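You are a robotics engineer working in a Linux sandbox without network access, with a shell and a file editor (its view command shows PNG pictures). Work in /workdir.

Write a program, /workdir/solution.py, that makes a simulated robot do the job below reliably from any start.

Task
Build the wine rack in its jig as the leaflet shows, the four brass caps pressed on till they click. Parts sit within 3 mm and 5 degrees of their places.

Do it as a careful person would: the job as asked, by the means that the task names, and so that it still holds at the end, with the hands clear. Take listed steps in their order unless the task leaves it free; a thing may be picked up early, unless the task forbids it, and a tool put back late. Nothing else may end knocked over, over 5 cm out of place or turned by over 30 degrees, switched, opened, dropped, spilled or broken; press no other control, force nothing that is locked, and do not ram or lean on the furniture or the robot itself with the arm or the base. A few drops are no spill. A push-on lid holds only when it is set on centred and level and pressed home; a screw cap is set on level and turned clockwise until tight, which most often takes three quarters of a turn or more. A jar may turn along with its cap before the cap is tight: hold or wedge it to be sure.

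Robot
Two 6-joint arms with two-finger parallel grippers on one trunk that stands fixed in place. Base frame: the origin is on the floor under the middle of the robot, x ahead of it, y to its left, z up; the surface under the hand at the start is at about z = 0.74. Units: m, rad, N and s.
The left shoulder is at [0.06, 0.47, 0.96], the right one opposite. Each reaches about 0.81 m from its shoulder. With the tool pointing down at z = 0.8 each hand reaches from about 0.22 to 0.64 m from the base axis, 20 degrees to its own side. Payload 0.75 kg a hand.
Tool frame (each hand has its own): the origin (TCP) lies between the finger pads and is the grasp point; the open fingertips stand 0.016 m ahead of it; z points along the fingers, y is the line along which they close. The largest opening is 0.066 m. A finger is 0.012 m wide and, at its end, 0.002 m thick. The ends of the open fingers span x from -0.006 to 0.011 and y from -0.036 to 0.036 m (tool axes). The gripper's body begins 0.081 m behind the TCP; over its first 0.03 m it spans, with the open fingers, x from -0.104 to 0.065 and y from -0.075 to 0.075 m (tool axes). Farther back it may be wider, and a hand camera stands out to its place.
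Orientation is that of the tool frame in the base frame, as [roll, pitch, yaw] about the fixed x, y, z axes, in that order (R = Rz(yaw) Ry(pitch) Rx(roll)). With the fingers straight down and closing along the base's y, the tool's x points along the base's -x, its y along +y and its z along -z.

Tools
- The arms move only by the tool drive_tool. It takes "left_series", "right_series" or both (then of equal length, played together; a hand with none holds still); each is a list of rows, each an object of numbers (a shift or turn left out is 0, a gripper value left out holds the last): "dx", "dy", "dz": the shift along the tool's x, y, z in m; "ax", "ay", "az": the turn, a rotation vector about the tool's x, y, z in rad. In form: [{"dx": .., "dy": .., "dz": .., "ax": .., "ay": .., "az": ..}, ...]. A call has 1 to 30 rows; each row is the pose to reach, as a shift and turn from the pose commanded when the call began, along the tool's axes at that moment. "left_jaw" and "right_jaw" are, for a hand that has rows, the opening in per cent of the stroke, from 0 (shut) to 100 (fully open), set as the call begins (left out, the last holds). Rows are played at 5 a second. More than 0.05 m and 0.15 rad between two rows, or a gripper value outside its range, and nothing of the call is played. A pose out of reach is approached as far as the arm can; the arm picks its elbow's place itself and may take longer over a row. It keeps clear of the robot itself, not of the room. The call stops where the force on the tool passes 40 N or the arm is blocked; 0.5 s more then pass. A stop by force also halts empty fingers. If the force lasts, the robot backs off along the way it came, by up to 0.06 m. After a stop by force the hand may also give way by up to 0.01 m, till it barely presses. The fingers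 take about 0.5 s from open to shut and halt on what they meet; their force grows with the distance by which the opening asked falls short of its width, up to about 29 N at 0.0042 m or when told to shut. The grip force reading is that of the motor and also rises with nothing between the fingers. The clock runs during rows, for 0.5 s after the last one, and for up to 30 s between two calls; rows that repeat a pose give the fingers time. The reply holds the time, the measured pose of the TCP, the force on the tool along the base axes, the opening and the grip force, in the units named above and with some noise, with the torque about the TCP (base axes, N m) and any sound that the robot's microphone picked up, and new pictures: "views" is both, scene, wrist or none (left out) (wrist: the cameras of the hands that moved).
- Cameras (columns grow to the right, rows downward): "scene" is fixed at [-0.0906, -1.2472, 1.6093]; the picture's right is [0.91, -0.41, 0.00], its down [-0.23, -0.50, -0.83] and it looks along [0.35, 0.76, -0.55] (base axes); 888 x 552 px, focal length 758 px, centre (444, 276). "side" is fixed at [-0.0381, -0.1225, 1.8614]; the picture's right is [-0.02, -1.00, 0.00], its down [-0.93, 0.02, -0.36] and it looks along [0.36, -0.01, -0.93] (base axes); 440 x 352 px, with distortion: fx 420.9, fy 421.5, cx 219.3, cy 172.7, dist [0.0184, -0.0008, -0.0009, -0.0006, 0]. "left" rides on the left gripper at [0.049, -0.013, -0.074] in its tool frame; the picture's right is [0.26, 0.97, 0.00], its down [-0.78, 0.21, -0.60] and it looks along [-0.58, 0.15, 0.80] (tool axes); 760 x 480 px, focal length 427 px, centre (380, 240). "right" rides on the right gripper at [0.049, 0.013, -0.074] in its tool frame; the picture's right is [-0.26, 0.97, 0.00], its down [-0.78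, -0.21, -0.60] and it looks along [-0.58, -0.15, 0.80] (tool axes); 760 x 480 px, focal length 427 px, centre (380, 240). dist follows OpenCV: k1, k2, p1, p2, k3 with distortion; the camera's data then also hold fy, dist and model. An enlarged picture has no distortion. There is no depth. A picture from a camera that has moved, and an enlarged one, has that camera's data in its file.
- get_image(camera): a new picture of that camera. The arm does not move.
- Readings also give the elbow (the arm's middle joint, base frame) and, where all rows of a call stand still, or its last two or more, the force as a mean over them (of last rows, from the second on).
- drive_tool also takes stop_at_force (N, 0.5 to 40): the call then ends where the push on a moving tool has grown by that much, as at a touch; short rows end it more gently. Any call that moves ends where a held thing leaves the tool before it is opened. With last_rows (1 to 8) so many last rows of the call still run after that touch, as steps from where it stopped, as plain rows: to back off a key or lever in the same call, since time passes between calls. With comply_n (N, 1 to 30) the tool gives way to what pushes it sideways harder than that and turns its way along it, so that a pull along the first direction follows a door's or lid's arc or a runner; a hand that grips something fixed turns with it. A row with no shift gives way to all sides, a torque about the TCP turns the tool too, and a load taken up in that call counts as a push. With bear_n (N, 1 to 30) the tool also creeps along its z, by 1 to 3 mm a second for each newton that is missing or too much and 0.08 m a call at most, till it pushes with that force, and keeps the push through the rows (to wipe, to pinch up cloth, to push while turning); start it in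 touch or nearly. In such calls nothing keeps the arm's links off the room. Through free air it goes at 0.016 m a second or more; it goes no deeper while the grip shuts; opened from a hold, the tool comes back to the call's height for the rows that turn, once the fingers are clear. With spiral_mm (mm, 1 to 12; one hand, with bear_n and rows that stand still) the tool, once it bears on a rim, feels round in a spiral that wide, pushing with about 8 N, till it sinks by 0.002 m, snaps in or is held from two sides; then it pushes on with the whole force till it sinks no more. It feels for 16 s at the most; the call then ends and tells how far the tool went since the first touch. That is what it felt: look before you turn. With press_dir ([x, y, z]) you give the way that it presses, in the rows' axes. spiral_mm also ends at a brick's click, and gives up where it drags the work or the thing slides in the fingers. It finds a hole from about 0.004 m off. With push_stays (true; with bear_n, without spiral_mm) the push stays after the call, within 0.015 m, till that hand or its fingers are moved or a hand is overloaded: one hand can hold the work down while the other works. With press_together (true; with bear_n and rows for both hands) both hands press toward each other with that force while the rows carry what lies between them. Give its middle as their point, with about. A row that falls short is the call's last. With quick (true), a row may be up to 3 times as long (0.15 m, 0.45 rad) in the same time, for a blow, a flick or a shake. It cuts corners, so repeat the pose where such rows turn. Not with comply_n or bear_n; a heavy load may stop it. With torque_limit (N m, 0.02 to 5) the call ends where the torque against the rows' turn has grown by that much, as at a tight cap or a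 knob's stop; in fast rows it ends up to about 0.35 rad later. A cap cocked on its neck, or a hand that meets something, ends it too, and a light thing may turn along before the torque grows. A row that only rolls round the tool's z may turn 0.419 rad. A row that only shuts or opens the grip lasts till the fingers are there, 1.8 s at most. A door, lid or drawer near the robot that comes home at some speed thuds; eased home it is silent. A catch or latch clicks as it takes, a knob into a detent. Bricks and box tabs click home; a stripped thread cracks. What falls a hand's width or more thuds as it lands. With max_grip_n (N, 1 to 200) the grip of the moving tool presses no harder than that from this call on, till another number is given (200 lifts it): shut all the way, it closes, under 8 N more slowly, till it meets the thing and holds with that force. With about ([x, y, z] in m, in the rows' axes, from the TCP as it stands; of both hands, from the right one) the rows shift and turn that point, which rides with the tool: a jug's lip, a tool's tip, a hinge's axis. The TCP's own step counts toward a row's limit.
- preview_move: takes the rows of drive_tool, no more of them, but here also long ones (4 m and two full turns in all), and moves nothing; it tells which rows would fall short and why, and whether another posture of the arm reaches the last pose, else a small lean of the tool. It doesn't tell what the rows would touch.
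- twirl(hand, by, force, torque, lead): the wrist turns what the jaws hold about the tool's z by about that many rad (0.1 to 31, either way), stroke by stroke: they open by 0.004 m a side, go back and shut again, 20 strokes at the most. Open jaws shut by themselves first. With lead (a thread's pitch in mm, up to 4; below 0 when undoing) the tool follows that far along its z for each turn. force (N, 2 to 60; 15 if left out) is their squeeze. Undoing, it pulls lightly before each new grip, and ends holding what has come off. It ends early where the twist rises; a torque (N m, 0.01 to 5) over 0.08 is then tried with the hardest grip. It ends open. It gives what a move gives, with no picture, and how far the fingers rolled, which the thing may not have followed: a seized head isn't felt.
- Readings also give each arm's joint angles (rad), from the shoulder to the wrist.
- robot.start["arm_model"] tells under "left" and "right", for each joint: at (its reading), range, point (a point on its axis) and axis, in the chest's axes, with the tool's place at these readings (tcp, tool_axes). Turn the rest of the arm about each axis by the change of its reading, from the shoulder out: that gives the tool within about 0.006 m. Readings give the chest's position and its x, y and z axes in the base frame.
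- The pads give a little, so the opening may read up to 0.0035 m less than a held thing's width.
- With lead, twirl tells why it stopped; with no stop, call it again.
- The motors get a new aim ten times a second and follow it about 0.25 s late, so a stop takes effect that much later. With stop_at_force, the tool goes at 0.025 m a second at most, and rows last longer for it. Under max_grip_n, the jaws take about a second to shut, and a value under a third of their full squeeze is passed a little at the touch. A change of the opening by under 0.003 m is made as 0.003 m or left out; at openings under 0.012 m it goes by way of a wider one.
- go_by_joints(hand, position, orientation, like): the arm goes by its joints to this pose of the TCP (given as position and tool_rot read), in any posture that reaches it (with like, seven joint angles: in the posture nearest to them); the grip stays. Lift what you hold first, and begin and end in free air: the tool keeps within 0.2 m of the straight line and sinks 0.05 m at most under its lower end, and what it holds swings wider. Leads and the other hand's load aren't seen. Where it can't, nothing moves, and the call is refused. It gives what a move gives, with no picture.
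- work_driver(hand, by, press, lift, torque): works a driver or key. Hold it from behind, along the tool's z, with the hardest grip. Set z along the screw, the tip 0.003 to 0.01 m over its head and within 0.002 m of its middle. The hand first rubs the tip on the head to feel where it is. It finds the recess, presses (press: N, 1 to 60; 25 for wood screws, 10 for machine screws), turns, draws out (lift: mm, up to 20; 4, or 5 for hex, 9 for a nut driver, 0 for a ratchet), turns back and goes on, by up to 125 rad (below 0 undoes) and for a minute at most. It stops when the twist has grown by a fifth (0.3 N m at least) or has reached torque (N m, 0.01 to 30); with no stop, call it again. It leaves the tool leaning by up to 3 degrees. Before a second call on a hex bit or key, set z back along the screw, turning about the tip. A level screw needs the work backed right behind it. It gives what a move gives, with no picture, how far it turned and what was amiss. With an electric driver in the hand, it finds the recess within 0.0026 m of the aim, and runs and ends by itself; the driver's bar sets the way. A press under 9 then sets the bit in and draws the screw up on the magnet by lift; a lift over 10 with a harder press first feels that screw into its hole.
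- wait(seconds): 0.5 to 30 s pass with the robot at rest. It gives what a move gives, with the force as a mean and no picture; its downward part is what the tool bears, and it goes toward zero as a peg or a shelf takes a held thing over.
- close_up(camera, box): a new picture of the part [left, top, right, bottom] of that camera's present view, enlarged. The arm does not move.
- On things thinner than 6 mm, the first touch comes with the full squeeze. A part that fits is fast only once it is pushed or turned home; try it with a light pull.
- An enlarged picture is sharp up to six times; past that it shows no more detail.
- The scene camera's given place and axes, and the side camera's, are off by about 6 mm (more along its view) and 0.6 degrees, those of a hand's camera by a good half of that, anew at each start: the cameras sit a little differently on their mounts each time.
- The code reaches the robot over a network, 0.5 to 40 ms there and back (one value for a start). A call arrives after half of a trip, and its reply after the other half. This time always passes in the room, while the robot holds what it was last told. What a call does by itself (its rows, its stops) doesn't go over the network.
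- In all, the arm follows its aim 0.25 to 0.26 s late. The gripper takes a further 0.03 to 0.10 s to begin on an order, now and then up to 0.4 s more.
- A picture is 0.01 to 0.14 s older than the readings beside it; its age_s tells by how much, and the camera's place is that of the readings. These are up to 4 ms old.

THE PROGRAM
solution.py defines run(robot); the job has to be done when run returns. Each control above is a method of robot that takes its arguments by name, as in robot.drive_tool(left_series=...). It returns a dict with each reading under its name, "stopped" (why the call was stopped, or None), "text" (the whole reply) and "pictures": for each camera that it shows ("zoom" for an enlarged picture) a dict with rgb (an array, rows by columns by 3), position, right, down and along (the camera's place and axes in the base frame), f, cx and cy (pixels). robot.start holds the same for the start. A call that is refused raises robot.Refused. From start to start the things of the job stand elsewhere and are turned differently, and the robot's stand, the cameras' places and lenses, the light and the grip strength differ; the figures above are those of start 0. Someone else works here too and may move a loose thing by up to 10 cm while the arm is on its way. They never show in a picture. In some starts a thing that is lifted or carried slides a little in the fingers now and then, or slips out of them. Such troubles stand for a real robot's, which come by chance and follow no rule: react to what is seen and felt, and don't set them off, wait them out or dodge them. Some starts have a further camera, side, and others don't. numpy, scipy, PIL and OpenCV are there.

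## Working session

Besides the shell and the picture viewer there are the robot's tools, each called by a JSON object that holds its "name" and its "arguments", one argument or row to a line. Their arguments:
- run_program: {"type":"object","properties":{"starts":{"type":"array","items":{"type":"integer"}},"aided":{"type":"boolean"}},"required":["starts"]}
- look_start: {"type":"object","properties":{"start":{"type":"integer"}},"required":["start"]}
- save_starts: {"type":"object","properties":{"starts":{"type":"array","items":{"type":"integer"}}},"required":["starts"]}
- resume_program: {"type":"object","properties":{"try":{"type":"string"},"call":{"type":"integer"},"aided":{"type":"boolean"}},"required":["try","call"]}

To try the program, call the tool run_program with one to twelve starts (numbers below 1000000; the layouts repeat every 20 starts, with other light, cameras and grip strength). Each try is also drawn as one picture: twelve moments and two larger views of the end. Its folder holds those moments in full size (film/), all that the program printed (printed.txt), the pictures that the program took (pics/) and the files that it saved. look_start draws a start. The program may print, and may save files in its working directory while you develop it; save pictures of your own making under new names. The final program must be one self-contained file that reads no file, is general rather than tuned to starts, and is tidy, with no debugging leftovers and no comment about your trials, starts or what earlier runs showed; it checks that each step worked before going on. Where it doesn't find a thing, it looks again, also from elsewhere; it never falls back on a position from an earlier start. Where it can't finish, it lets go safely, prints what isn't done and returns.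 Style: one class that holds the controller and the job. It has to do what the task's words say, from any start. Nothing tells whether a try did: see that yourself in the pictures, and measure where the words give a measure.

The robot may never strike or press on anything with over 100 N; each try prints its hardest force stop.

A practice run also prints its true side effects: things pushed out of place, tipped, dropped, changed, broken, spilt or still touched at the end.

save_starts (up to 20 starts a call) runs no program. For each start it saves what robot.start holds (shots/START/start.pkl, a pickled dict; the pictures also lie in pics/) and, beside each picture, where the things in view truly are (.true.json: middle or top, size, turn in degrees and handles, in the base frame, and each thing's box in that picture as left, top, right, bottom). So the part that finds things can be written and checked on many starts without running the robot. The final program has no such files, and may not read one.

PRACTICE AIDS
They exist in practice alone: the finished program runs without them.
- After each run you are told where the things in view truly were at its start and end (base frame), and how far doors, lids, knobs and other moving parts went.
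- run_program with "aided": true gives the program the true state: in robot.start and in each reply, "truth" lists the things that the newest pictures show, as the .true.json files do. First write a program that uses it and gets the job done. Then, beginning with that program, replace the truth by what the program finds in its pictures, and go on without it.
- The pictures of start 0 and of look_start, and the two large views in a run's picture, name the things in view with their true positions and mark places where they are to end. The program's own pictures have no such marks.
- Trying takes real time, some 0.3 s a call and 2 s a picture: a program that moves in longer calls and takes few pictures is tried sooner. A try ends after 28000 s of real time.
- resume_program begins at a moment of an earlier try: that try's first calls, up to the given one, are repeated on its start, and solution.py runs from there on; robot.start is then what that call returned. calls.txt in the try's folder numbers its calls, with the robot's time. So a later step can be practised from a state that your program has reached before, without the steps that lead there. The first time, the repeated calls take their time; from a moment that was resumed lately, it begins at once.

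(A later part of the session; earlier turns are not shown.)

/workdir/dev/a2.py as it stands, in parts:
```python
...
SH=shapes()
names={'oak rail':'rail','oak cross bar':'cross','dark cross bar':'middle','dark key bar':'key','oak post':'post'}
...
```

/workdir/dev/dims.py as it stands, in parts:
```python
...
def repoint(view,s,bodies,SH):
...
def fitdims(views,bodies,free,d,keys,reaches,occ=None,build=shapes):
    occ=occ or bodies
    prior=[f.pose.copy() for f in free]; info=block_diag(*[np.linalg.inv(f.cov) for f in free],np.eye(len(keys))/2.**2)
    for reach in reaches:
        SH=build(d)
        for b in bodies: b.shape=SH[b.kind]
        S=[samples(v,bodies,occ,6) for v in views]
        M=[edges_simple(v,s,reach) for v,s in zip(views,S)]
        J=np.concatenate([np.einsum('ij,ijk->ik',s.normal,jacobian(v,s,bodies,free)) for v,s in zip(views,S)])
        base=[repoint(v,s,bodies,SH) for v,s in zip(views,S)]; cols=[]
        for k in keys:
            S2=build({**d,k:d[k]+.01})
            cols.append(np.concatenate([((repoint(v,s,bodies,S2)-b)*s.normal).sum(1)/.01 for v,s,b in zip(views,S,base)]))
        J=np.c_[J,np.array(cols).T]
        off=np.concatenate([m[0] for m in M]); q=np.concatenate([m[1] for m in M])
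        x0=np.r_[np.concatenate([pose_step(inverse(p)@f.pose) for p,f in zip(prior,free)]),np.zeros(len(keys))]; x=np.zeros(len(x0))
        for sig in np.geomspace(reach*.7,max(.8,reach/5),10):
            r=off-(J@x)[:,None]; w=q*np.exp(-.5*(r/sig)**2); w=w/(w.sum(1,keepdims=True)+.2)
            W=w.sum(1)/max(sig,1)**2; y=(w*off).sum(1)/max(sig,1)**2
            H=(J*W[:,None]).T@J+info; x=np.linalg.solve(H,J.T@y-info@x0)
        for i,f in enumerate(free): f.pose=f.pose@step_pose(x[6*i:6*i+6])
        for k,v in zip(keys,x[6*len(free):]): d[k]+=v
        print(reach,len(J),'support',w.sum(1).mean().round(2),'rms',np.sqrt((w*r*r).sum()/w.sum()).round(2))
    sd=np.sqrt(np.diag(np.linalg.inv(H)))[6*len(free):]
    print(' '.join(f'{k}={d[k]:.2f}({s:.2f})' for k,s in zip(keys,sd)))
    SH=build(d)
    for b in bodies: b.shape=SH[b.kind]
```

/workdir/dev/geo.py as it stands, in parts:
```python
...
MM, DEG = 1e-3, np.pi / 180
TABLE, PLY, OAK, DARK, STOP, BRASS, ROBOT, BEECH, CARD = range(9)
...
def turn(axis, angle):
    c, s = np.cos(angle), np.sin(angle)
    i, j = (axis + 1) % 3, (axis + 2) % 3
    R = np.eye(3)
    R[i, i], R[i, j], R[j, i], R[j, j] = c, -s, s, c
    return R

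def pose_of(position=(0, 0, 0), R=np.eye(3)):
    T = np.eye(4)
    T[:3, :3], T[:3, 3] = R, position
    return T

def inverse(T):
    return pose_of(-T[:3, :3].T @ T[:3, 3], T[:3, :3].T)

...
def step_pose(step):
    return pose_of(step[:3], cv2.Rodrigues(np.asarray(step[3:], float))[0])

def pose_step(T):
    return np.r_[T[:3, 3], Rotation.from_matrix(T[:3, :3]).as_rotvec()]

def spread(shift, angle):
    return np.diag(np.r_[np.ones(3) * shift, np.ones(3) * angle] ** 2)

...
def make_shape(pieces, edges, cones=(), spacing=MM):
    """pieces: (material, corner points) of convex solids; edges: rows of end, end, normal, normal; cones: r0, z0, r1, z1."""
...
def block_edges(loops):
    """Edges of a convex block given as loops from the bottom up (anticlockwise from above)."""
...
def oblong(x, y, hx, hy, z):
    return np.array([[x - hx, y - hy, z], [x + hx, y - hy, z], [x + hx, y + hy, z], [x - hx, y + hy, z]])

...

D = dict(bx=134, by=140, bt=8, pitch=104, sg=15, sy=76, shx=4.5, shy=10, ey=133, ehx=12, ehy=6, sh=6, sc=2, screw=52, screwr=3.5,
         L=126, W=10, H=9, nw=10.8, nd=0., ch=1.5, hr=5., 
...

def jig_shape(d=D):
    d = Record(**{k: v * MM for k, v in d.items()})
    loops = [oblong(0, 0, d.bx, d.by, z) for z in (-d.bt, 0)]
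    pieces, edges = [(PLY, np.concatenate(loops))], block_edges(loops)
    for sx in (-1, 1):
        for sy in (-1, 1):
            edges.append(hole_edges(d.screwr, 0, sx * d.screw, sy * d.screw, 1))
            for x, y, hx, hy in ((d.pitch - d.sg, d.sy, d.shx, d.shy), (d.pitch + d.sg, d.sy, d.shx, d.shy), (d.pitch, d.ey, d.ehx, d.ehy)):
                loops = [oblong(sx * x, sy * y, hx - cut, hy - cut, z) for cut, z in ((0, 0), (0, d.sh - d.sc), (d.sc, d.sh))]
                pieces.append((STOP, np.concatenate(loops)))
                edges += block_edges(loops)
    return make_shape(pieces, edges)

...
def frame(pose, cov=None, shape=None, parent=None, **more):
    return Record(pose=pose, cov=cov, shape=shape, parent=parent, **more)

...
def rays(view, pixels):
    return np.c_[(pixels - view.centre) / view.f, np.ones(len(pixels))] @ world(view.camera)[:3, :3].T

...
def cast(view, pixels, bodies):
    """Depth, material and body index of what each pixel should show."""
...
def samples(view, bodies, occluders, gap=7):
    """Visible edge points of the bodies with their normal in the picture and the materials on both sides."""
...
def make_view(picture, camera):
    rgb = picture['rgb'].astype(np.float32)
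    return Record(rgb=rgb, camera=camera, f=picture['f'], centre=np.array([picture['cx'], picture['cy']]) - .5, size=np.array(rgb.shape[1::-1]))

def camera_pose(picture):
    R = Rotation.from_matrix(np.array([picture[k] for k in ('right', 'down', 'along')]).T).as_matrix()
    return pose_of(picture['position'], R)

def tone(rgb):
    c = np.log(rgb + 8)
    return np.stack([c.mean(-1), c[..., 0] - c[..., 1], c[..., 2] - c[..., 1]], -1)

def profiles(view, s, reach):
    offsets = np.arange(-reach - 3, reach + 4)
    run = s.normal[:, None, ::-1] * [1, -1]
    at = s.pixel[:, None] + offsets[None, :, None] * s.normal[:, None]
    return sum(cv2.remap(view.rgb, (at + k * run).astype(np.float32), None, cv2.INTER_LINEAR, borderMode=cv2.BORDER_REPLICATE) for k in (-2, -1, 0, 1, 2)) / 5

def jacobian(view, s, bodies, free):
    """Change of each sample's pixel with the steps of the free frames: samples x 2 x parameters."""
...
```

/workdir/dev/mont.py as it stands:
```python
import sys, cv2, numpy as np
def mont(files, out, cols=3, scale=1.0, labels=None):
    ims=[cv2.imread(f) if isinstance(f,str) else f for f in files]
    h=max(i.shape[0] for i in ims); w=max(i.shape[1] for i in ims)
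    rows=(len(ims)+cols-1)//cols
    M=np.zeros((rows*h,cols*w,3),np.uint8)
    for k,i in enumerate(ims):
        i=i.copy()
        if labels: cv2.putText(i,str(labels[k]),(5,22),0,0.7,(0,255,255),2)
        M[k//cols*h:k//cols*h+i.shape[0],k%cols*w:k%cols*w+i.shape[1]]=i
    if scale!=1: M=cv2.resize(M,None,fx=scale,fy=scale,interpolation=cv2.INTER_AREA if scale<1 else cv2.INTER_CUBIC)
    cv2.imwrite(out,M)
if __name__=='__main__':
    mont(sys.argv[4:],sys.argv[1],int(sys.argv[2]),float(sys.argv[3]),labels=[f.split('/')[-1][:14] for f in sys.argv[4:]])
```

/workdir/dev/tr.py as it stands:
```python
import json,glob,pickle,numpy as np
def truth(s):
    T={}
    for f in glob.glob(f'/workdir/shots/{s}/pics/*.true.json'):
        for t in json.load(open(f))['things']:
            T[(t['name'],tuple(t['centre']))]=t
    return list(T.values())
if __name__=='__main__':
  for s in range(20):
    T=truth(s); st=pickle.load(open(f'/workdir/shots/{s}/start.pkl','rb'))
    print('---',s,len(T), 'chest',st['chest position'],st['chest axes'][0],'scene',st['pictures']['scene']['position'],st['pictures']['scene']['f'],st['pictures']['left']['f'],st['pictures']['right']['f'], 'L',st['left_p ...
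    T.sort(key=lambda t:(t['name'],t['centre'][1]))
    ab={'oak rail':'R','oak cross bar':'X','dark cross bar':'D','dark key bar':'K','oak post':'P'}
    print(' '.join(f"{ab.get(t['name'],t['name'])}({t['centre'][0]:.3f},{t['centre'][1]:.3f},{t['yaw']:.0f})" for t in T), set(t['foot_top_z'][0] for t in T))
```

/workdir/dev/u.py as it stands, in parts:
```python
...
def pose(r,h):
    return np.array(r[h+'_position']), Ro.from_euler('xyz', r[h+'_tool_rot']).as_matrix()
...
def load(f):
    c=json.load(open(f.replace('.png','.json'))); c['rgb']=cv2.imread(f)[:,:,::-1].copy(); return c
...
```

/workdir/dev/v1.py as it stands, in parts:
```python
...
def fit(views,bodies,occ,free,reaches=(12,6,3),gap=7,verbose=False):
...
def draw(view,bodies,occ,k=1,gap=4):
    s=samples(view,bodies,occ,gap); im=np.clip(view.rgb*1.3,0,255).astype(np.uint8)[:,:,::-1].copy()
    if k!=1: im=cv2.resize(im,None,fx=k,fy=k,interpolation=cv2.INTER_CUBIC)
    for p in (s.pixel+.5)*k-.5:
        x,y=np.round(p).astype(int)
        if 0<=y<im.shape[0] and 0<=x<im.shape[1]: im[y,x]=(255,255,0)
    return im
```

```bash
cd /workdir/dev; ls -l --time-style=full-iso ../runs/006*/pics/00[0-4]*_scene.json ../runs/006*/log.pkl | cut -c30-; cat > lg.py <<'E'
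import pickle,cv2,numpy as np
def loadlog(f):
    L=pickle.load(open(f,'rb'))
    for e in L:
        for p in ([e['pic']] if 'pic' in e else e['pics'].values()): p['rgb']=cv2.imdecode(p['rgb'],1)
    return L
E
python3 -c "
from lg import *; from mont import mont
L=loadlog('../runs/006_start0/log.pkl')
J=[e for e in L if e['tag']=='jaw']
mont([np.clip(e['pic']['rgb'][:,:,::-1]*1.6,0,255).astype(np.uint8) for e in (J[0],J[2],J[4],J[6],J[8],J[12])],'m1.png',3,0.85)
H=[e for e in L if e['tag']=='hand']
mont([np.clip(e['pics']['scene']['rgb'][:,150:750,::-1]*1.7,0,255).astype(np.uint8) for e in H],'m2.png',3,0.95)
"
```

```text
8422 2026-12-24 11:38:05.600012830 +0000 ../runs/006_start0/log.pkl
 199 1970-01-01 00:00:00.000000000 +0000 ../runs/006_start0/pics/000_scene.json
8377 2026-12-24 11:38:02.276012830 +0000 ../runs/006_start20/log.pkl
 199 1970-01-01 00:00:00.000000000 +0000 ../runs/006_start20/pics/000_scene.json
```

View /workdir/dev/m1.png

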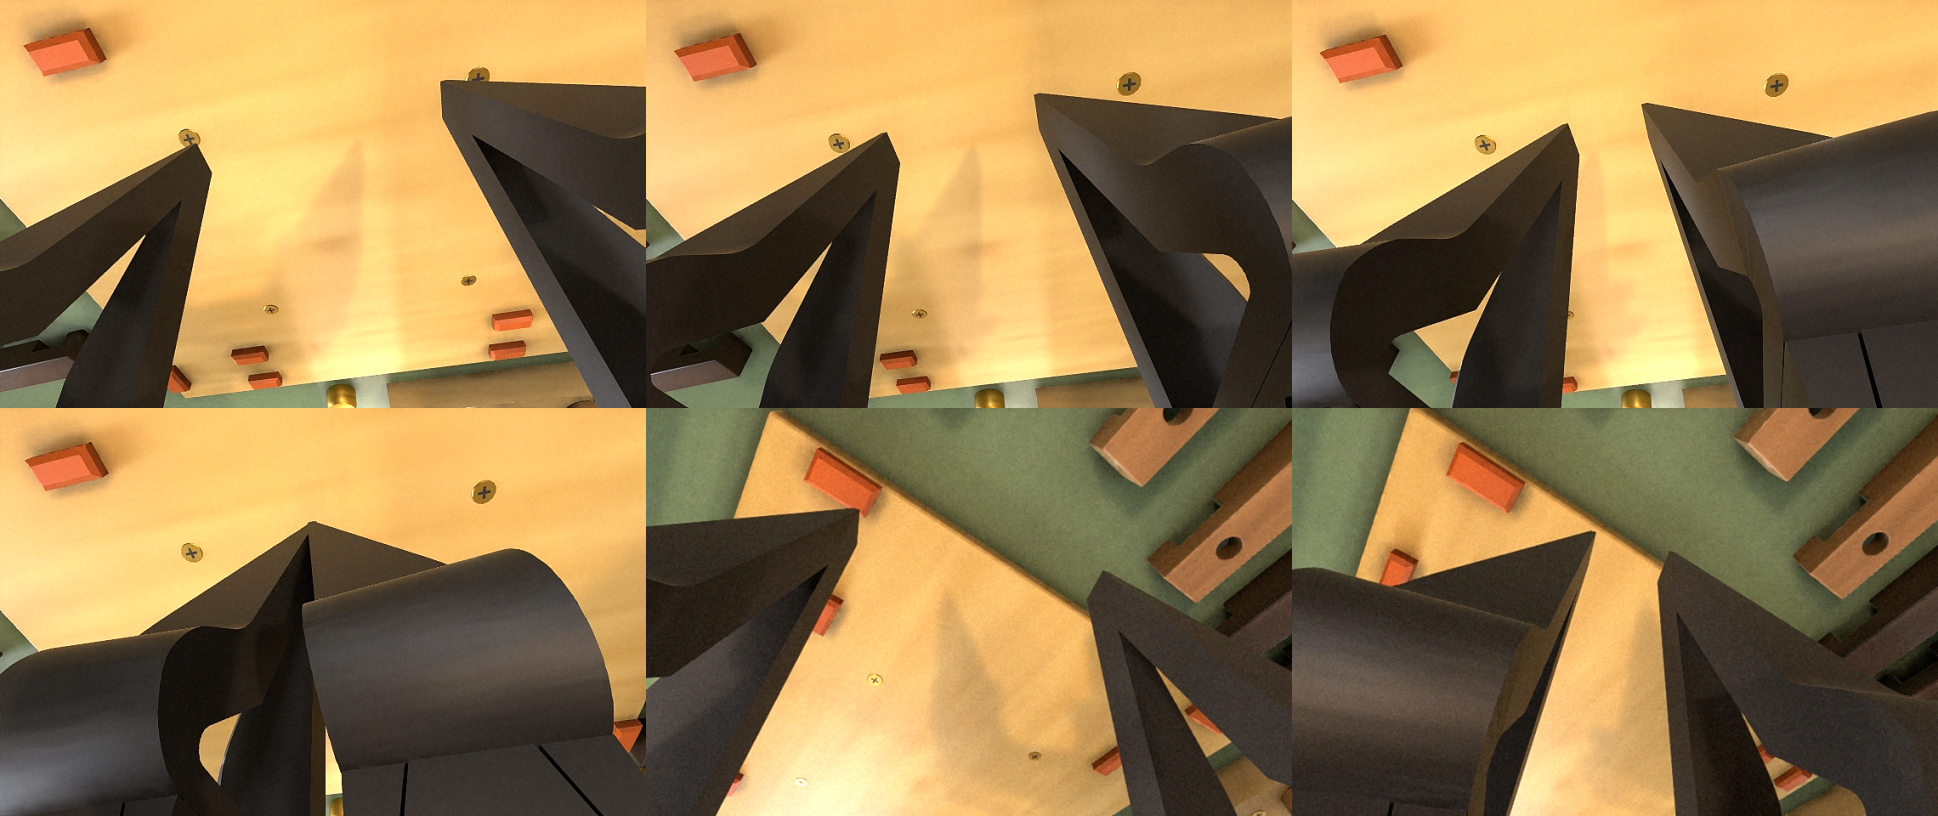

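View /workdir/dev/m2.png

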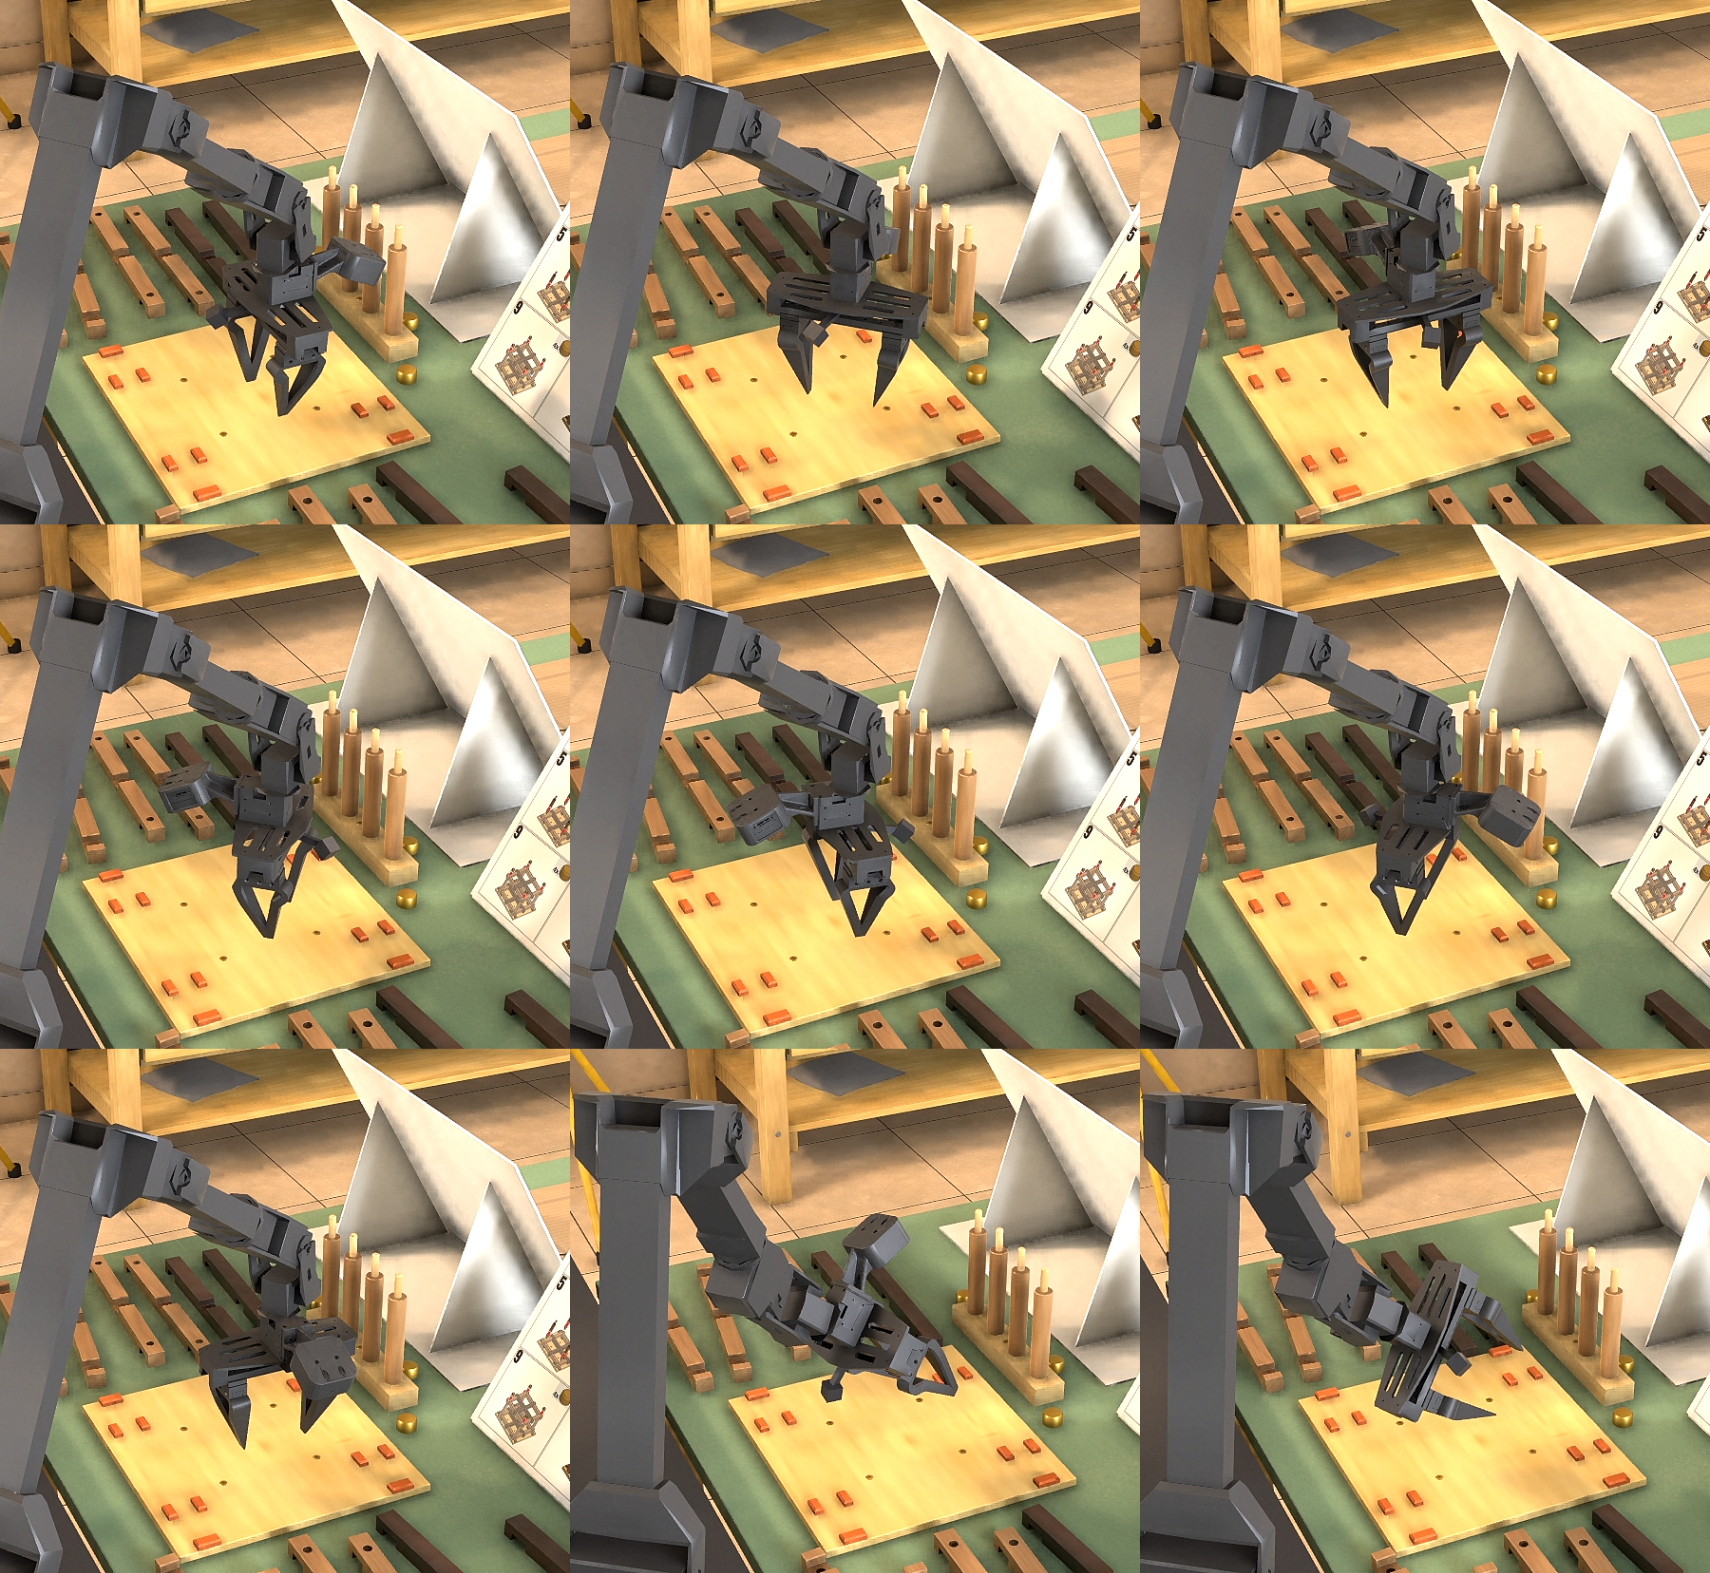

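```bash
cd /workdir/dev; cat > a4.py <<'E'
from lg import *; from geo import *; from u import pose
np.set_printoptions(precision=1,suppress=True,linewidth=160)
L=loadlog('../runs/006_start0/log.pkl')
J=[e for e in L if e['tag']=='jaw']
for h in ('right','left'):
    Ms=[inverse(pose_of(*pose(e['r'],h)))@camera_pose(e['pic']) for e in L if e['h']==h and 'pic' in e]
    M=pose_of(np.mean([m[:3,3] for m in Ms],0),Rotation.from_matrix([m[:3,:3] for m in Ms]).mean().as_matrix()); print(h,pose_step(M).round(5).tolist(),np.std([pose_step(inverse(M)@m) for m in Ms],0)*1000)
    if h=='right': MR=M
v=make_view(J[0]['pic'],frame(MR))
def at(px,y):
    r=rays(v,np.array(px,float)/.85); o=MR[:3,3]; return (o+r*((y-o[1])/r[:,1])[:,None])*1000
print(at([[197,144],[212,173],[166,408],[181,200],[0,340]],-.033)); print(at([[441,82],[442,118],[600,408],[472,134]],.033))
print('w20',at([[1568-1292,124],[1580-1292,155],[1562-1292,408],[1490-1292,210],[1450-1292,238],[1380-1292,240],[1340-1292,275],[1329-1292,330],[1355-1292,408]],-.01))
def tri(a,b,dy):
    r=rays(v,np.array([a,b],float)/.85); o=MR[:3,3]; t=np.linalg.lstsq(np.c_[r[0],-r[1]],[0,dy,0],rcond=None)[0]; return (o+r[0]*t[0])*1000
print('knuckle top inner (w0 frame)',tri([303,603-408],[1718-1292,170],-.01), 'outer',tri([513,548-408],[1938-1292,112],-.01))
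E
python3 a4.py
```

```text
right [0.04861, 0.01271, -0.07317, -0.44856, -0.58137, 1.758] [0.4 0.3 0.3 1.2 1.3 1. ]
left [0.04836, -0.01264, -0.07424, -0.54316, -0.4183, 1.26305] [0.5 0.4 0.3 1.2 1.1 0.8]
[[ 12.1 -33.   17.8]
 [  2.4 -33.   17.7]
 [-11.8 -33.  -42. ]
 [  7.9 -33.   -3. ]
 [ 21.6 -33.  -48.9]]
[[ 13.8  33.   14.3]
 [  3.6  33.   15.8]
 [ -3.3  33.  -53.2]
 [ 10.8  33.   -8.1]]
w20 [[ 11.8 -10.   18.7]
 [  1.5 -10.   19.5]
 [ -5.9 -10.  -47.1]
 [ 25.2 -10.  -36.2]
 [ 28.7 -10.  -45.4]
 [ 34.7 -10.  -52. ]
 [ 35.4 -10.  -56.3]
 [ 33.7 -10.  -59.4]
 [ 28.9 -10.  -62.1]]
knuckle top inner (w0 frame) [ 32.3   6.8 -48.8] outer [ 31.3  24.5 -45.9]
```

```bash
cd /workdir/dev; python3 - <<'E'
import re
s=open('geo.py').read()
a=s.index('D = dict('); b=s.index('def jig_shape')
s=s[:a]+'''D = dict(bx=135, by=140, bt=8, pitch=104, sg=15.25, sy=76, shx=4.7, shy=10, ey=133, ehx=12, ehy=6.4, sh=6, sc=2, screw=52, screwr=3.5,
         L=126, W=9.9, H=9, nw=10.4, nd=0.1, ch=1., hr=4.55,
         hx=18, hy=100, hh=22, pr=9.95, pb=105, tr=4., tt=26, tb=17, tc=1.2, pc=0.6,
         cr=11., ch0=14., crt=9.3, ch1=11., crb=10.7, ch2=.5)

'''+s[b:]
open('geo.py','w').write(s)
E
cat > a5.py <<'E'
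from a2 import *
def scene_of(s):
    flat=lambda s,a:np.diag(np.array([s,s,1e-6,1e-6,1e-6,a])**2)
    T=truth(s%20); hc=np.mean([t['centre'] for t in T if t['name']=='oak post'],0)
    B=[frame(pose_of((hc[0]-.183,hc[1]-.1,.748)),flat(.003,.001),SH['jig'],kind='jig'),frame(pose_of((hc[0],hc[1],.74)),flat(.0003,.001),SH['holder'],kind='holder')]
    for t in T:
        k=names[t['name']]; c=np.array(t['centre'])
        if k=='post': B.append(frame(pose_of((c[0],c[1],.762)),flat(.0003,1e-6),SH[k],kind=k))
        else: B.append(frame(pose_of(c,turn(2,t['yaw']*DEG)),flat(.0003,.3*DEG),SH[k],kind=k))
    return B
def labels(v,B,step=3):
    W,H=v.size; g=np.mgrid[1:H-1:step,1:W-1:step].reshape(2,-1).T[:,::-1].astype(float)
    ms=[cast(v,g+o,B)[1] for o in ((2,0),(-2,0),(0,2),(0,-2))]; ok=(np.array(ms)==ms[0]).all(0)
    return g[ok].astype(int),ms[0][ok]
if __name__=='__main__':
  np.set_printoptions(precision=2,suppress=True,linewidth=200)
  for s in range(20):
    st=pickle.load(open(f'../shots/{s}/start.pkl','rb')); c=st['pictures']['scene']; B=scene_of(s)
    cam=frame(camera_pose(c),spread(.01,DEG)); v=make_view(c,cam); p0=cam.pose.copy()
    sup=fit([v],B,B,[cam],(14,10,8,5,3)); fit([v],B,B,[cam,B[0]],(5,3))
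    g,m=labels(v,B,2); t=tone(cv2.blur(v.rgb,(3,3)))[g[:,1],g[:,0]]
    r=rays(v,g); o=cam.pose[:3,3]; P=o+r*((.74-o[2])/r[:,2])[:,None]-B[0].pose[:3,3]
    tab=np.median(t[(m==0)&(abs(P[:,0])<.15)&(abs(P[:,1])<.4)&(t[:,1]<0)],0)
    print(s,round(sup,2),pose_step(inverse(p0)@cam.pose)*[1e3,1e3,1e3,57,57,57],(B[0].pose[:2,3]-B[1].pose[:2,3])*1000,'tab',tab,*[f'{n}{np.median(t[m==k],0)-tab}' for k,n in ((1,'ply'),(2,'oak'),(3,'dark'))])
E
python3 a5.py | sed 's/  */ /g'
```

```text
0 0.75 [ 3.61 -8.71 -3.84 -0.01 -0.21 0.29] [-182.51 -98.64] tab [ 4.37 -0.07 -0.31] ply[ 0.53 0.31 -0.24] oak[ 0.13 0.4 -0.1 ] dark[-0.56 0.32 0.08]
1 0.73 [-3.11 -6.07 -4.29 -0.45 -0.62 0.06] [-182.78 -98.73] tab [ 4.19 -0.14 -0.22] ply[ 0.53 0.34 -0.24] oak[ 0.21 0.41 -0.11] dark[-0.57 0.31 0.09]
2 0.72 [ 2.9 -0.58 -1.37 0.15 -0.08 -0.06] [-183.14 -98.75] tab [ 4.19 -0.09 -0.28] ply[ 0.52 0.33 -0.26] oak[ 0.14 0.4 -0.11] dark[-0.54 0.32 0.08]
3 0.7 [ 0.52 -7.9 -6.95 -0.08 0.58 -0.07] [-182.6 -99.03] tab [ 4.3 -0.07 -0.23] ply[ 0.61 0.32 -0.25] oak[ 0.22 0.39 -0.1 ] dark[-0.45 0.3 0.09]
4 0.69 [-6.13 0.9 6.37 -0.2 0.79 0.17] [-182.6 -99.82] tab [ 4.05 -0.08 -0.26] ply[ 0.22 0.29 -0.15] oak[ 0.16 0.39 -0.1 ] dark[-0.38 0.28 0.1 ]
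5 0.74 [ 3.04 2.65 -6.13 -0.47 0.03 0.42] [-183.18 -98.93] tab [ 4.24 -0.05 -0.29] ply[ 0.51 0.33 -0.25] oak[ 0.17 0.41 -0.11] dark[-0.51 0.3 0.11]
6 0.68 [ -4.81 -10.77 -16.33 0.08 -0.23 -0.09] [-183.02 -99.7 ] tab [ 4.28 -0.1 -0.26] ply[ 0.53 0.32 -0.25] oak[ 0.13 0.4 -0.09] dark[-0.5 0.27 0.13]
7 0.73 [ 5.13 1.24 -6.98 0.3 -0.01 -0.28] [-183.02 -98.88] tab [ 4.32 -0.06 -0.3 ] ply[ 0.61 0.31 -0.26] oak[ 0.22 0.4 -0.12] dark[-0.49 0.31 0.08]
8 0.72 [ 3.88 -2.53 -4.61 0.01 0.51 -0.01] [-182.95 -98.28] tab [ 4.41 -0.05 -0.24] ply[ 0.49 0.32 -0.25] oak[ 0.12 0.4 -0.11] dark[-0.58 0.31 0.09]
9 0.74 [ 0.58 0.96 0.07 0.22 0.19 -0.25] [-182.86 -98.4 ] tab [ 4.28 -0.03 -0.3 ] ply[ 0.56 0.31 -0.24] oak[ 0.09 0.4 -0.12] dark[-0.6 0.31 0.07]
10 0.69 [ 3.17 -7.34 -6.66 -0.13 0.11 -0.04] [-182.93 -99.83] tab [ 4.19 -0.08 -0.32] ply[ 0.49 0.3 -0.21] oak[ 0.14 0.39 -0.08] dark[-0.39 0.27 0.13]
11 0.74 [ 5.09 -0.38 -1.38 0.61 -0.28 -0.18] [-183.02 -98.58] tab [ 4.22 -0.14 -0.27] ply[ 0.55 0.33 -0.24] oak[ 0.21 0.41 -0.1 ] dark[-0.63 0.34 0.07]
12 0.75 [ 2.28 1.26 -9.61 0.26 -0.09 -0.15] [-183.41 -100.71] tab [ 4.14 -0.08 -0.3 ] ply[ 0.56 0.33 -0.24] oak[ 0.1 0.4 -0.11] dark[-0.42 0.3 0.13]
13 0.65 [-0.8 -3.22 -1.76 0.11 0.17 -0.44] [-182.74 -99.07] tab [ 4.13 -0.1 -0.31] ply[ 0.56 0.32 -0.24] oak[ 0.22 0.4 -0.1 ] dark[-0.48 0.3 0.1 ]
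14 0.76 [ 3.83 -5.21 -9.92 -0.24 -0.66 -0.06] [-182.92 -98.62] tab [ 4.02 -0.09 -0.21] ply[ 0.64 0.33 -0.25] oak[ 0.26 0.4 -0.11] dark[-0.47 0.32 0.08]
15 0.67 [ 1.09 -2.76 -10.66 0.43 0.4 -0.26] [-182.82 -99.43] tab [ 4.32 -0.14 -0.17] ply[ 0.47 0.29 -0.17] oak[ 0.15 0.4 -0.1 ] dark[-0.44 0.29 0.11]
16 0.65 [-5.82 -0.09 2.29 -0.06 0.58 0.13] [-183.01 -99.37] tab [ 4.15 -0.09 -0.27] ply[ 0.6 0.33 -0.25] oak[ 0.18 0.39 -0.1 ] dark[-0.46 0.3 0.08]
17 0.74 [10.48 1.72 -5.71 -0.26 -0.31 0.02] [-183.04 -98.87] tab [ 4.32 -0.1 -0.24] ply[ 0.52 0.32 -0.27] oak[ 0.16 0.41 -0.12] dark[-0.56 0.33 0.08]
18 0.71 [ 7.43 -3.56 -3.24 0.44 -0.34 -0.35] [-182.9 -98.69] tab [ 4.2 -0.08 -0.29] ply[ 0.59 0.32 -0.25] oak[ 0.24 0.4 -0.11] dark[-0.5 0.31 0.08]
19 0.76 [ 1.23 -2.56 -11.89 -0.39 0.04 0.39] [-182.51 -98.47] tab [ 4.34 -0.12 -0.26] ply[ 0.6 0.31 -0.24] oak[ 0.19 0.4 -0.11] dark[-0.52 0.31 0.08]
```

```bash
cd /workdir/dev; cat >> geo.py <<'E'

F = dict(x0=-2., x1=8., t0=2., xa=-14., xb=22., tb=16.)
def finger_shape(side, d=F):
    d = Record(**{k: v * MM for k, v in d.items()})
    loops = [oblong((a + b) / 2, side * t / 2, (b - a) / 2, t / 2, z) for a, b, t, z in ((d.xa, d.xb, d.tb, -.034), (d.x0, d.x1, d.t0, .016))]
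    ends = [[x, side * y, z] for x, z in ((d.xb, -.034), (.024, -.042), (.029, -.047), (.0315, -.055), (.029, -.062), (.02, -.066), (.02, -.09), (-.022, -.09), (-.022, -.06), (d.xa, -.034))
            for y in (0 if x < .025 else -.001, .018 if z > -.04 else .026)]
    edges = block_edges(loops)
    return make_shape([(ROBOT, np.concatenate(loops)), (ROBOT, np.array(ends))], edges[1:])
MOUNTS = {'right': step_pose([0.049, 0.013, -0.074, -0.44856, -0.58137, 1.758]), 'left': step_pose([0.049, -0.013, -0.074, -0.54316, -0.4183, 1.26305])}
E
cat > a6.py <<'E'
from lg import *; from dims import *; from mont import mont
import v1
np.set_printoptions(precision=1,suppress=True,linewidth=160)
build=lambda d:{s:finger_shape(s,d) for s in (-1,1)}
SH=build(F)
def simple_dark(view,s,reach,K=3):
    off,q=edges_simple0(view,s,reach,K)
    sil=(s.sides[:,0]!=s.sides[:,1])
    sign=np.where(s.sides[:,0]==ROBOT,1,-1)[:,None]
    t=tone(profiles(view,s,reach+3)); k=np.round(off).astype(int)+reach+6; r=np.arange(len(k))[:,None]
    ins=t[r,k-3*sign]; out=t[r,k+3*sign]
    ok=(ins[...,0]<4.25)&(np.abs(ins[...,1]-.02)<.13)&(ins[...,2]>-.3)&(np.linalg.norm((out-ins)*[1,2,1],axis=-1)>.25)
    return off,q*ok*sil[:,None]
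edges_simple0=v1.edges_simple; v1.edges_simple=simple_dark
import dims; dims.edges_simple=simple_dark
sets=[]
for s in range(20):
    st=pickle.load(open(f'../shots/{s}/start.pkl','rb'))
    for h in ('left','right'): sets.append((h,[(st['pictures'][h],st[h+'_width'])]))
for s in (0,20):
    L=loadlog(f'../runs/006_start{s}/log.pkl')
    for h in ('left','right'): sets.append((h,[(e['pic'],e['r'][h+'_width']) for e in L if e['tag']=='jaw' and e['h']==h][:5]))
# every picture gets its own pair of fingers, far apart in the world
views=[];bodies=[];free=[];k=0
for h,ps in sets:
    cam=frame(MOUNTS[h].copy(),spread(.003,.35*DEG)); free.append(cam)
    for p,w in ps:
        v=make_view(p,cam); v.fingers=[frame(pose_of((0,s*w/2,0)),shape=SH[s],kind=s) for s in (-1,1)]; views.append(v)
for v in views[:40]+views[40::5]: fit([v],v.fingers,v.fingers,[v.camera],(30,20,12,8))
d=dict(F); keys=list(d)
prior=[MOUNTS[h] for h,_ in sets]; info=block_diag(*[np.linalg.inv(f.cov) for f in free],np.eye(len(keys))/5.**2)
for reach in (20,14,10,6,4,3):
    SH=build(d); S2=[build({**d,k:d[k]+.01}) for k in keys]; Js=[];M=[]
    for v in views:
        for b in v.fingers: b.shape=SH[b.kind]
        s=samples(v,v.fingers,v.fingers,6); M.append(simple_dark(v,s,reach)); base=repoint(v,s,v.fingers,SH)
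        Js.append(np.c_[np.einsum('ij,ijk->ik',s.normal,jacobian(v,s,v.fingers,free)),np.array([((repoint(v,s,v.fingers,x)-base)*s.normal).sum(1)/.01 for x in S2]).T])
    J=np.concatenate(Js); off=np.concatenate([m[0] for m in M]); q=np.concatenate([m[1] for m in M])
    x0=np.r_[np.concatenate([pose_step(inverse(p)@f.pose) for p,f in zip(prior,free)]),np.zeros(len(keys))]; x=np.zeros(len(x0))
    for sig in np.geomspace(reach*.7,max(.8,reach/5),10):
        r=off-(J@x)[:,None]; w=q*np.exp(-.5*(r/sig)**2); w=w/(w.sum(1,keepdims=True)+.2)
        W=w.sum(1)/max(sig,2)**2; y=(w*off).sum(1)/max(sig,2)**2
        H=(J*W[:,None]).T@J+info; x=np.linalg.solve(H,J.T@y-info@x0)
    for i,f in enumerate(free): f.pose=f.pose@step_pose(x[6*i:6*i+6])
    for k,u in zip(keys,x[6*len(free):]): d[k]+=u
    print(reach,len(J),w.sum(1).mean().round(2),np.sqrt((w*r*r).sum()/w.sum()).round(2),{k:round(float(u),2) for k,u in d.items()})
E_=np.array([np.r_[(f.pose[:3,3]-p[:3,3])*1e3,pose_step(inverse(p)@f.pose)[3:]/DEG] for p,f in zip(prior,free)])
print(E_[:40].mean(0),E_[:40].std(0)); print(E_[:2],E_[40:]); print(np.sqrt(np.diag(np.linalg.inv(H)))[-12:]*np.r_[[1e3]*3,[57]*3,[1]*6])
mont([draw(v,v.fingers,v.fingers,1,3) for v in (views[3],views[40],views[47],views[49])],'m1.png',2)
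E
python3 a6.py
```

```text
20 13249 0.44 2.23 {'x0': 0.1, 'x1': 9.96, 't0': 1.08, 'xa': -8.05, 'xb': 21.42, 'tb': 18.74}
14 12659 0.44 1.54 {'x0': -0.08, 'x1': 10.13, 't0': 0.47, 'xa': -8.42, 'xb': 21.12, 'tb': 19.27}
10 12740 0.43 1.05 {'x0': -0.12, 'x1': 10.09, 't0': 0.64, 'xa': -8.48, 'xb': 21.52, 'tb': 17.84}
6 12616 0.41 0.73 {'x0': -0.05, 'x1': 10.13, 't0': 0.7, 'xa': -8.42, 'xb': 22.09, 'tb': 16.21}
4 12559 0.38 0.6 {'x0': 0.02, 'x1': 10.3, 't0': 0.41, 'xa': -8.37, 'xb': 22.33, 'tb': 15.69}
3 12565 0.38 0.6 {'x0': 0.05, 'x1': 10.46, 't0': -0.13, 'xa': -8.38, 'xb': 22.5, 'tb': 15.09}
[ 0.  -0.   1.5  0.2 -0.1  0. ] [2.1 3.4 3.6 0.2 0.9 0.5]
[[-2.   3.1  9.6  0.2 -1.   0.5]
 [-2.  -3.3 -0.5 -0.2  1.3  0.5]] [[-3.3  4.2  9.2  1.4 -1.7  0.9]
 [ 4.4 -5.2 -2.8  0.6  0.6  0.6]
 [ 3.3  0.4 -8.3  0.4  0.3 -0.4]
 [-3.9  0.8 15.2  0.4 -0.5  2.3]]
[0.3 0.4 0.3 0.2 0.2 0.1 0.5 0.5 0.2 0.4 0.5 0.4]
```

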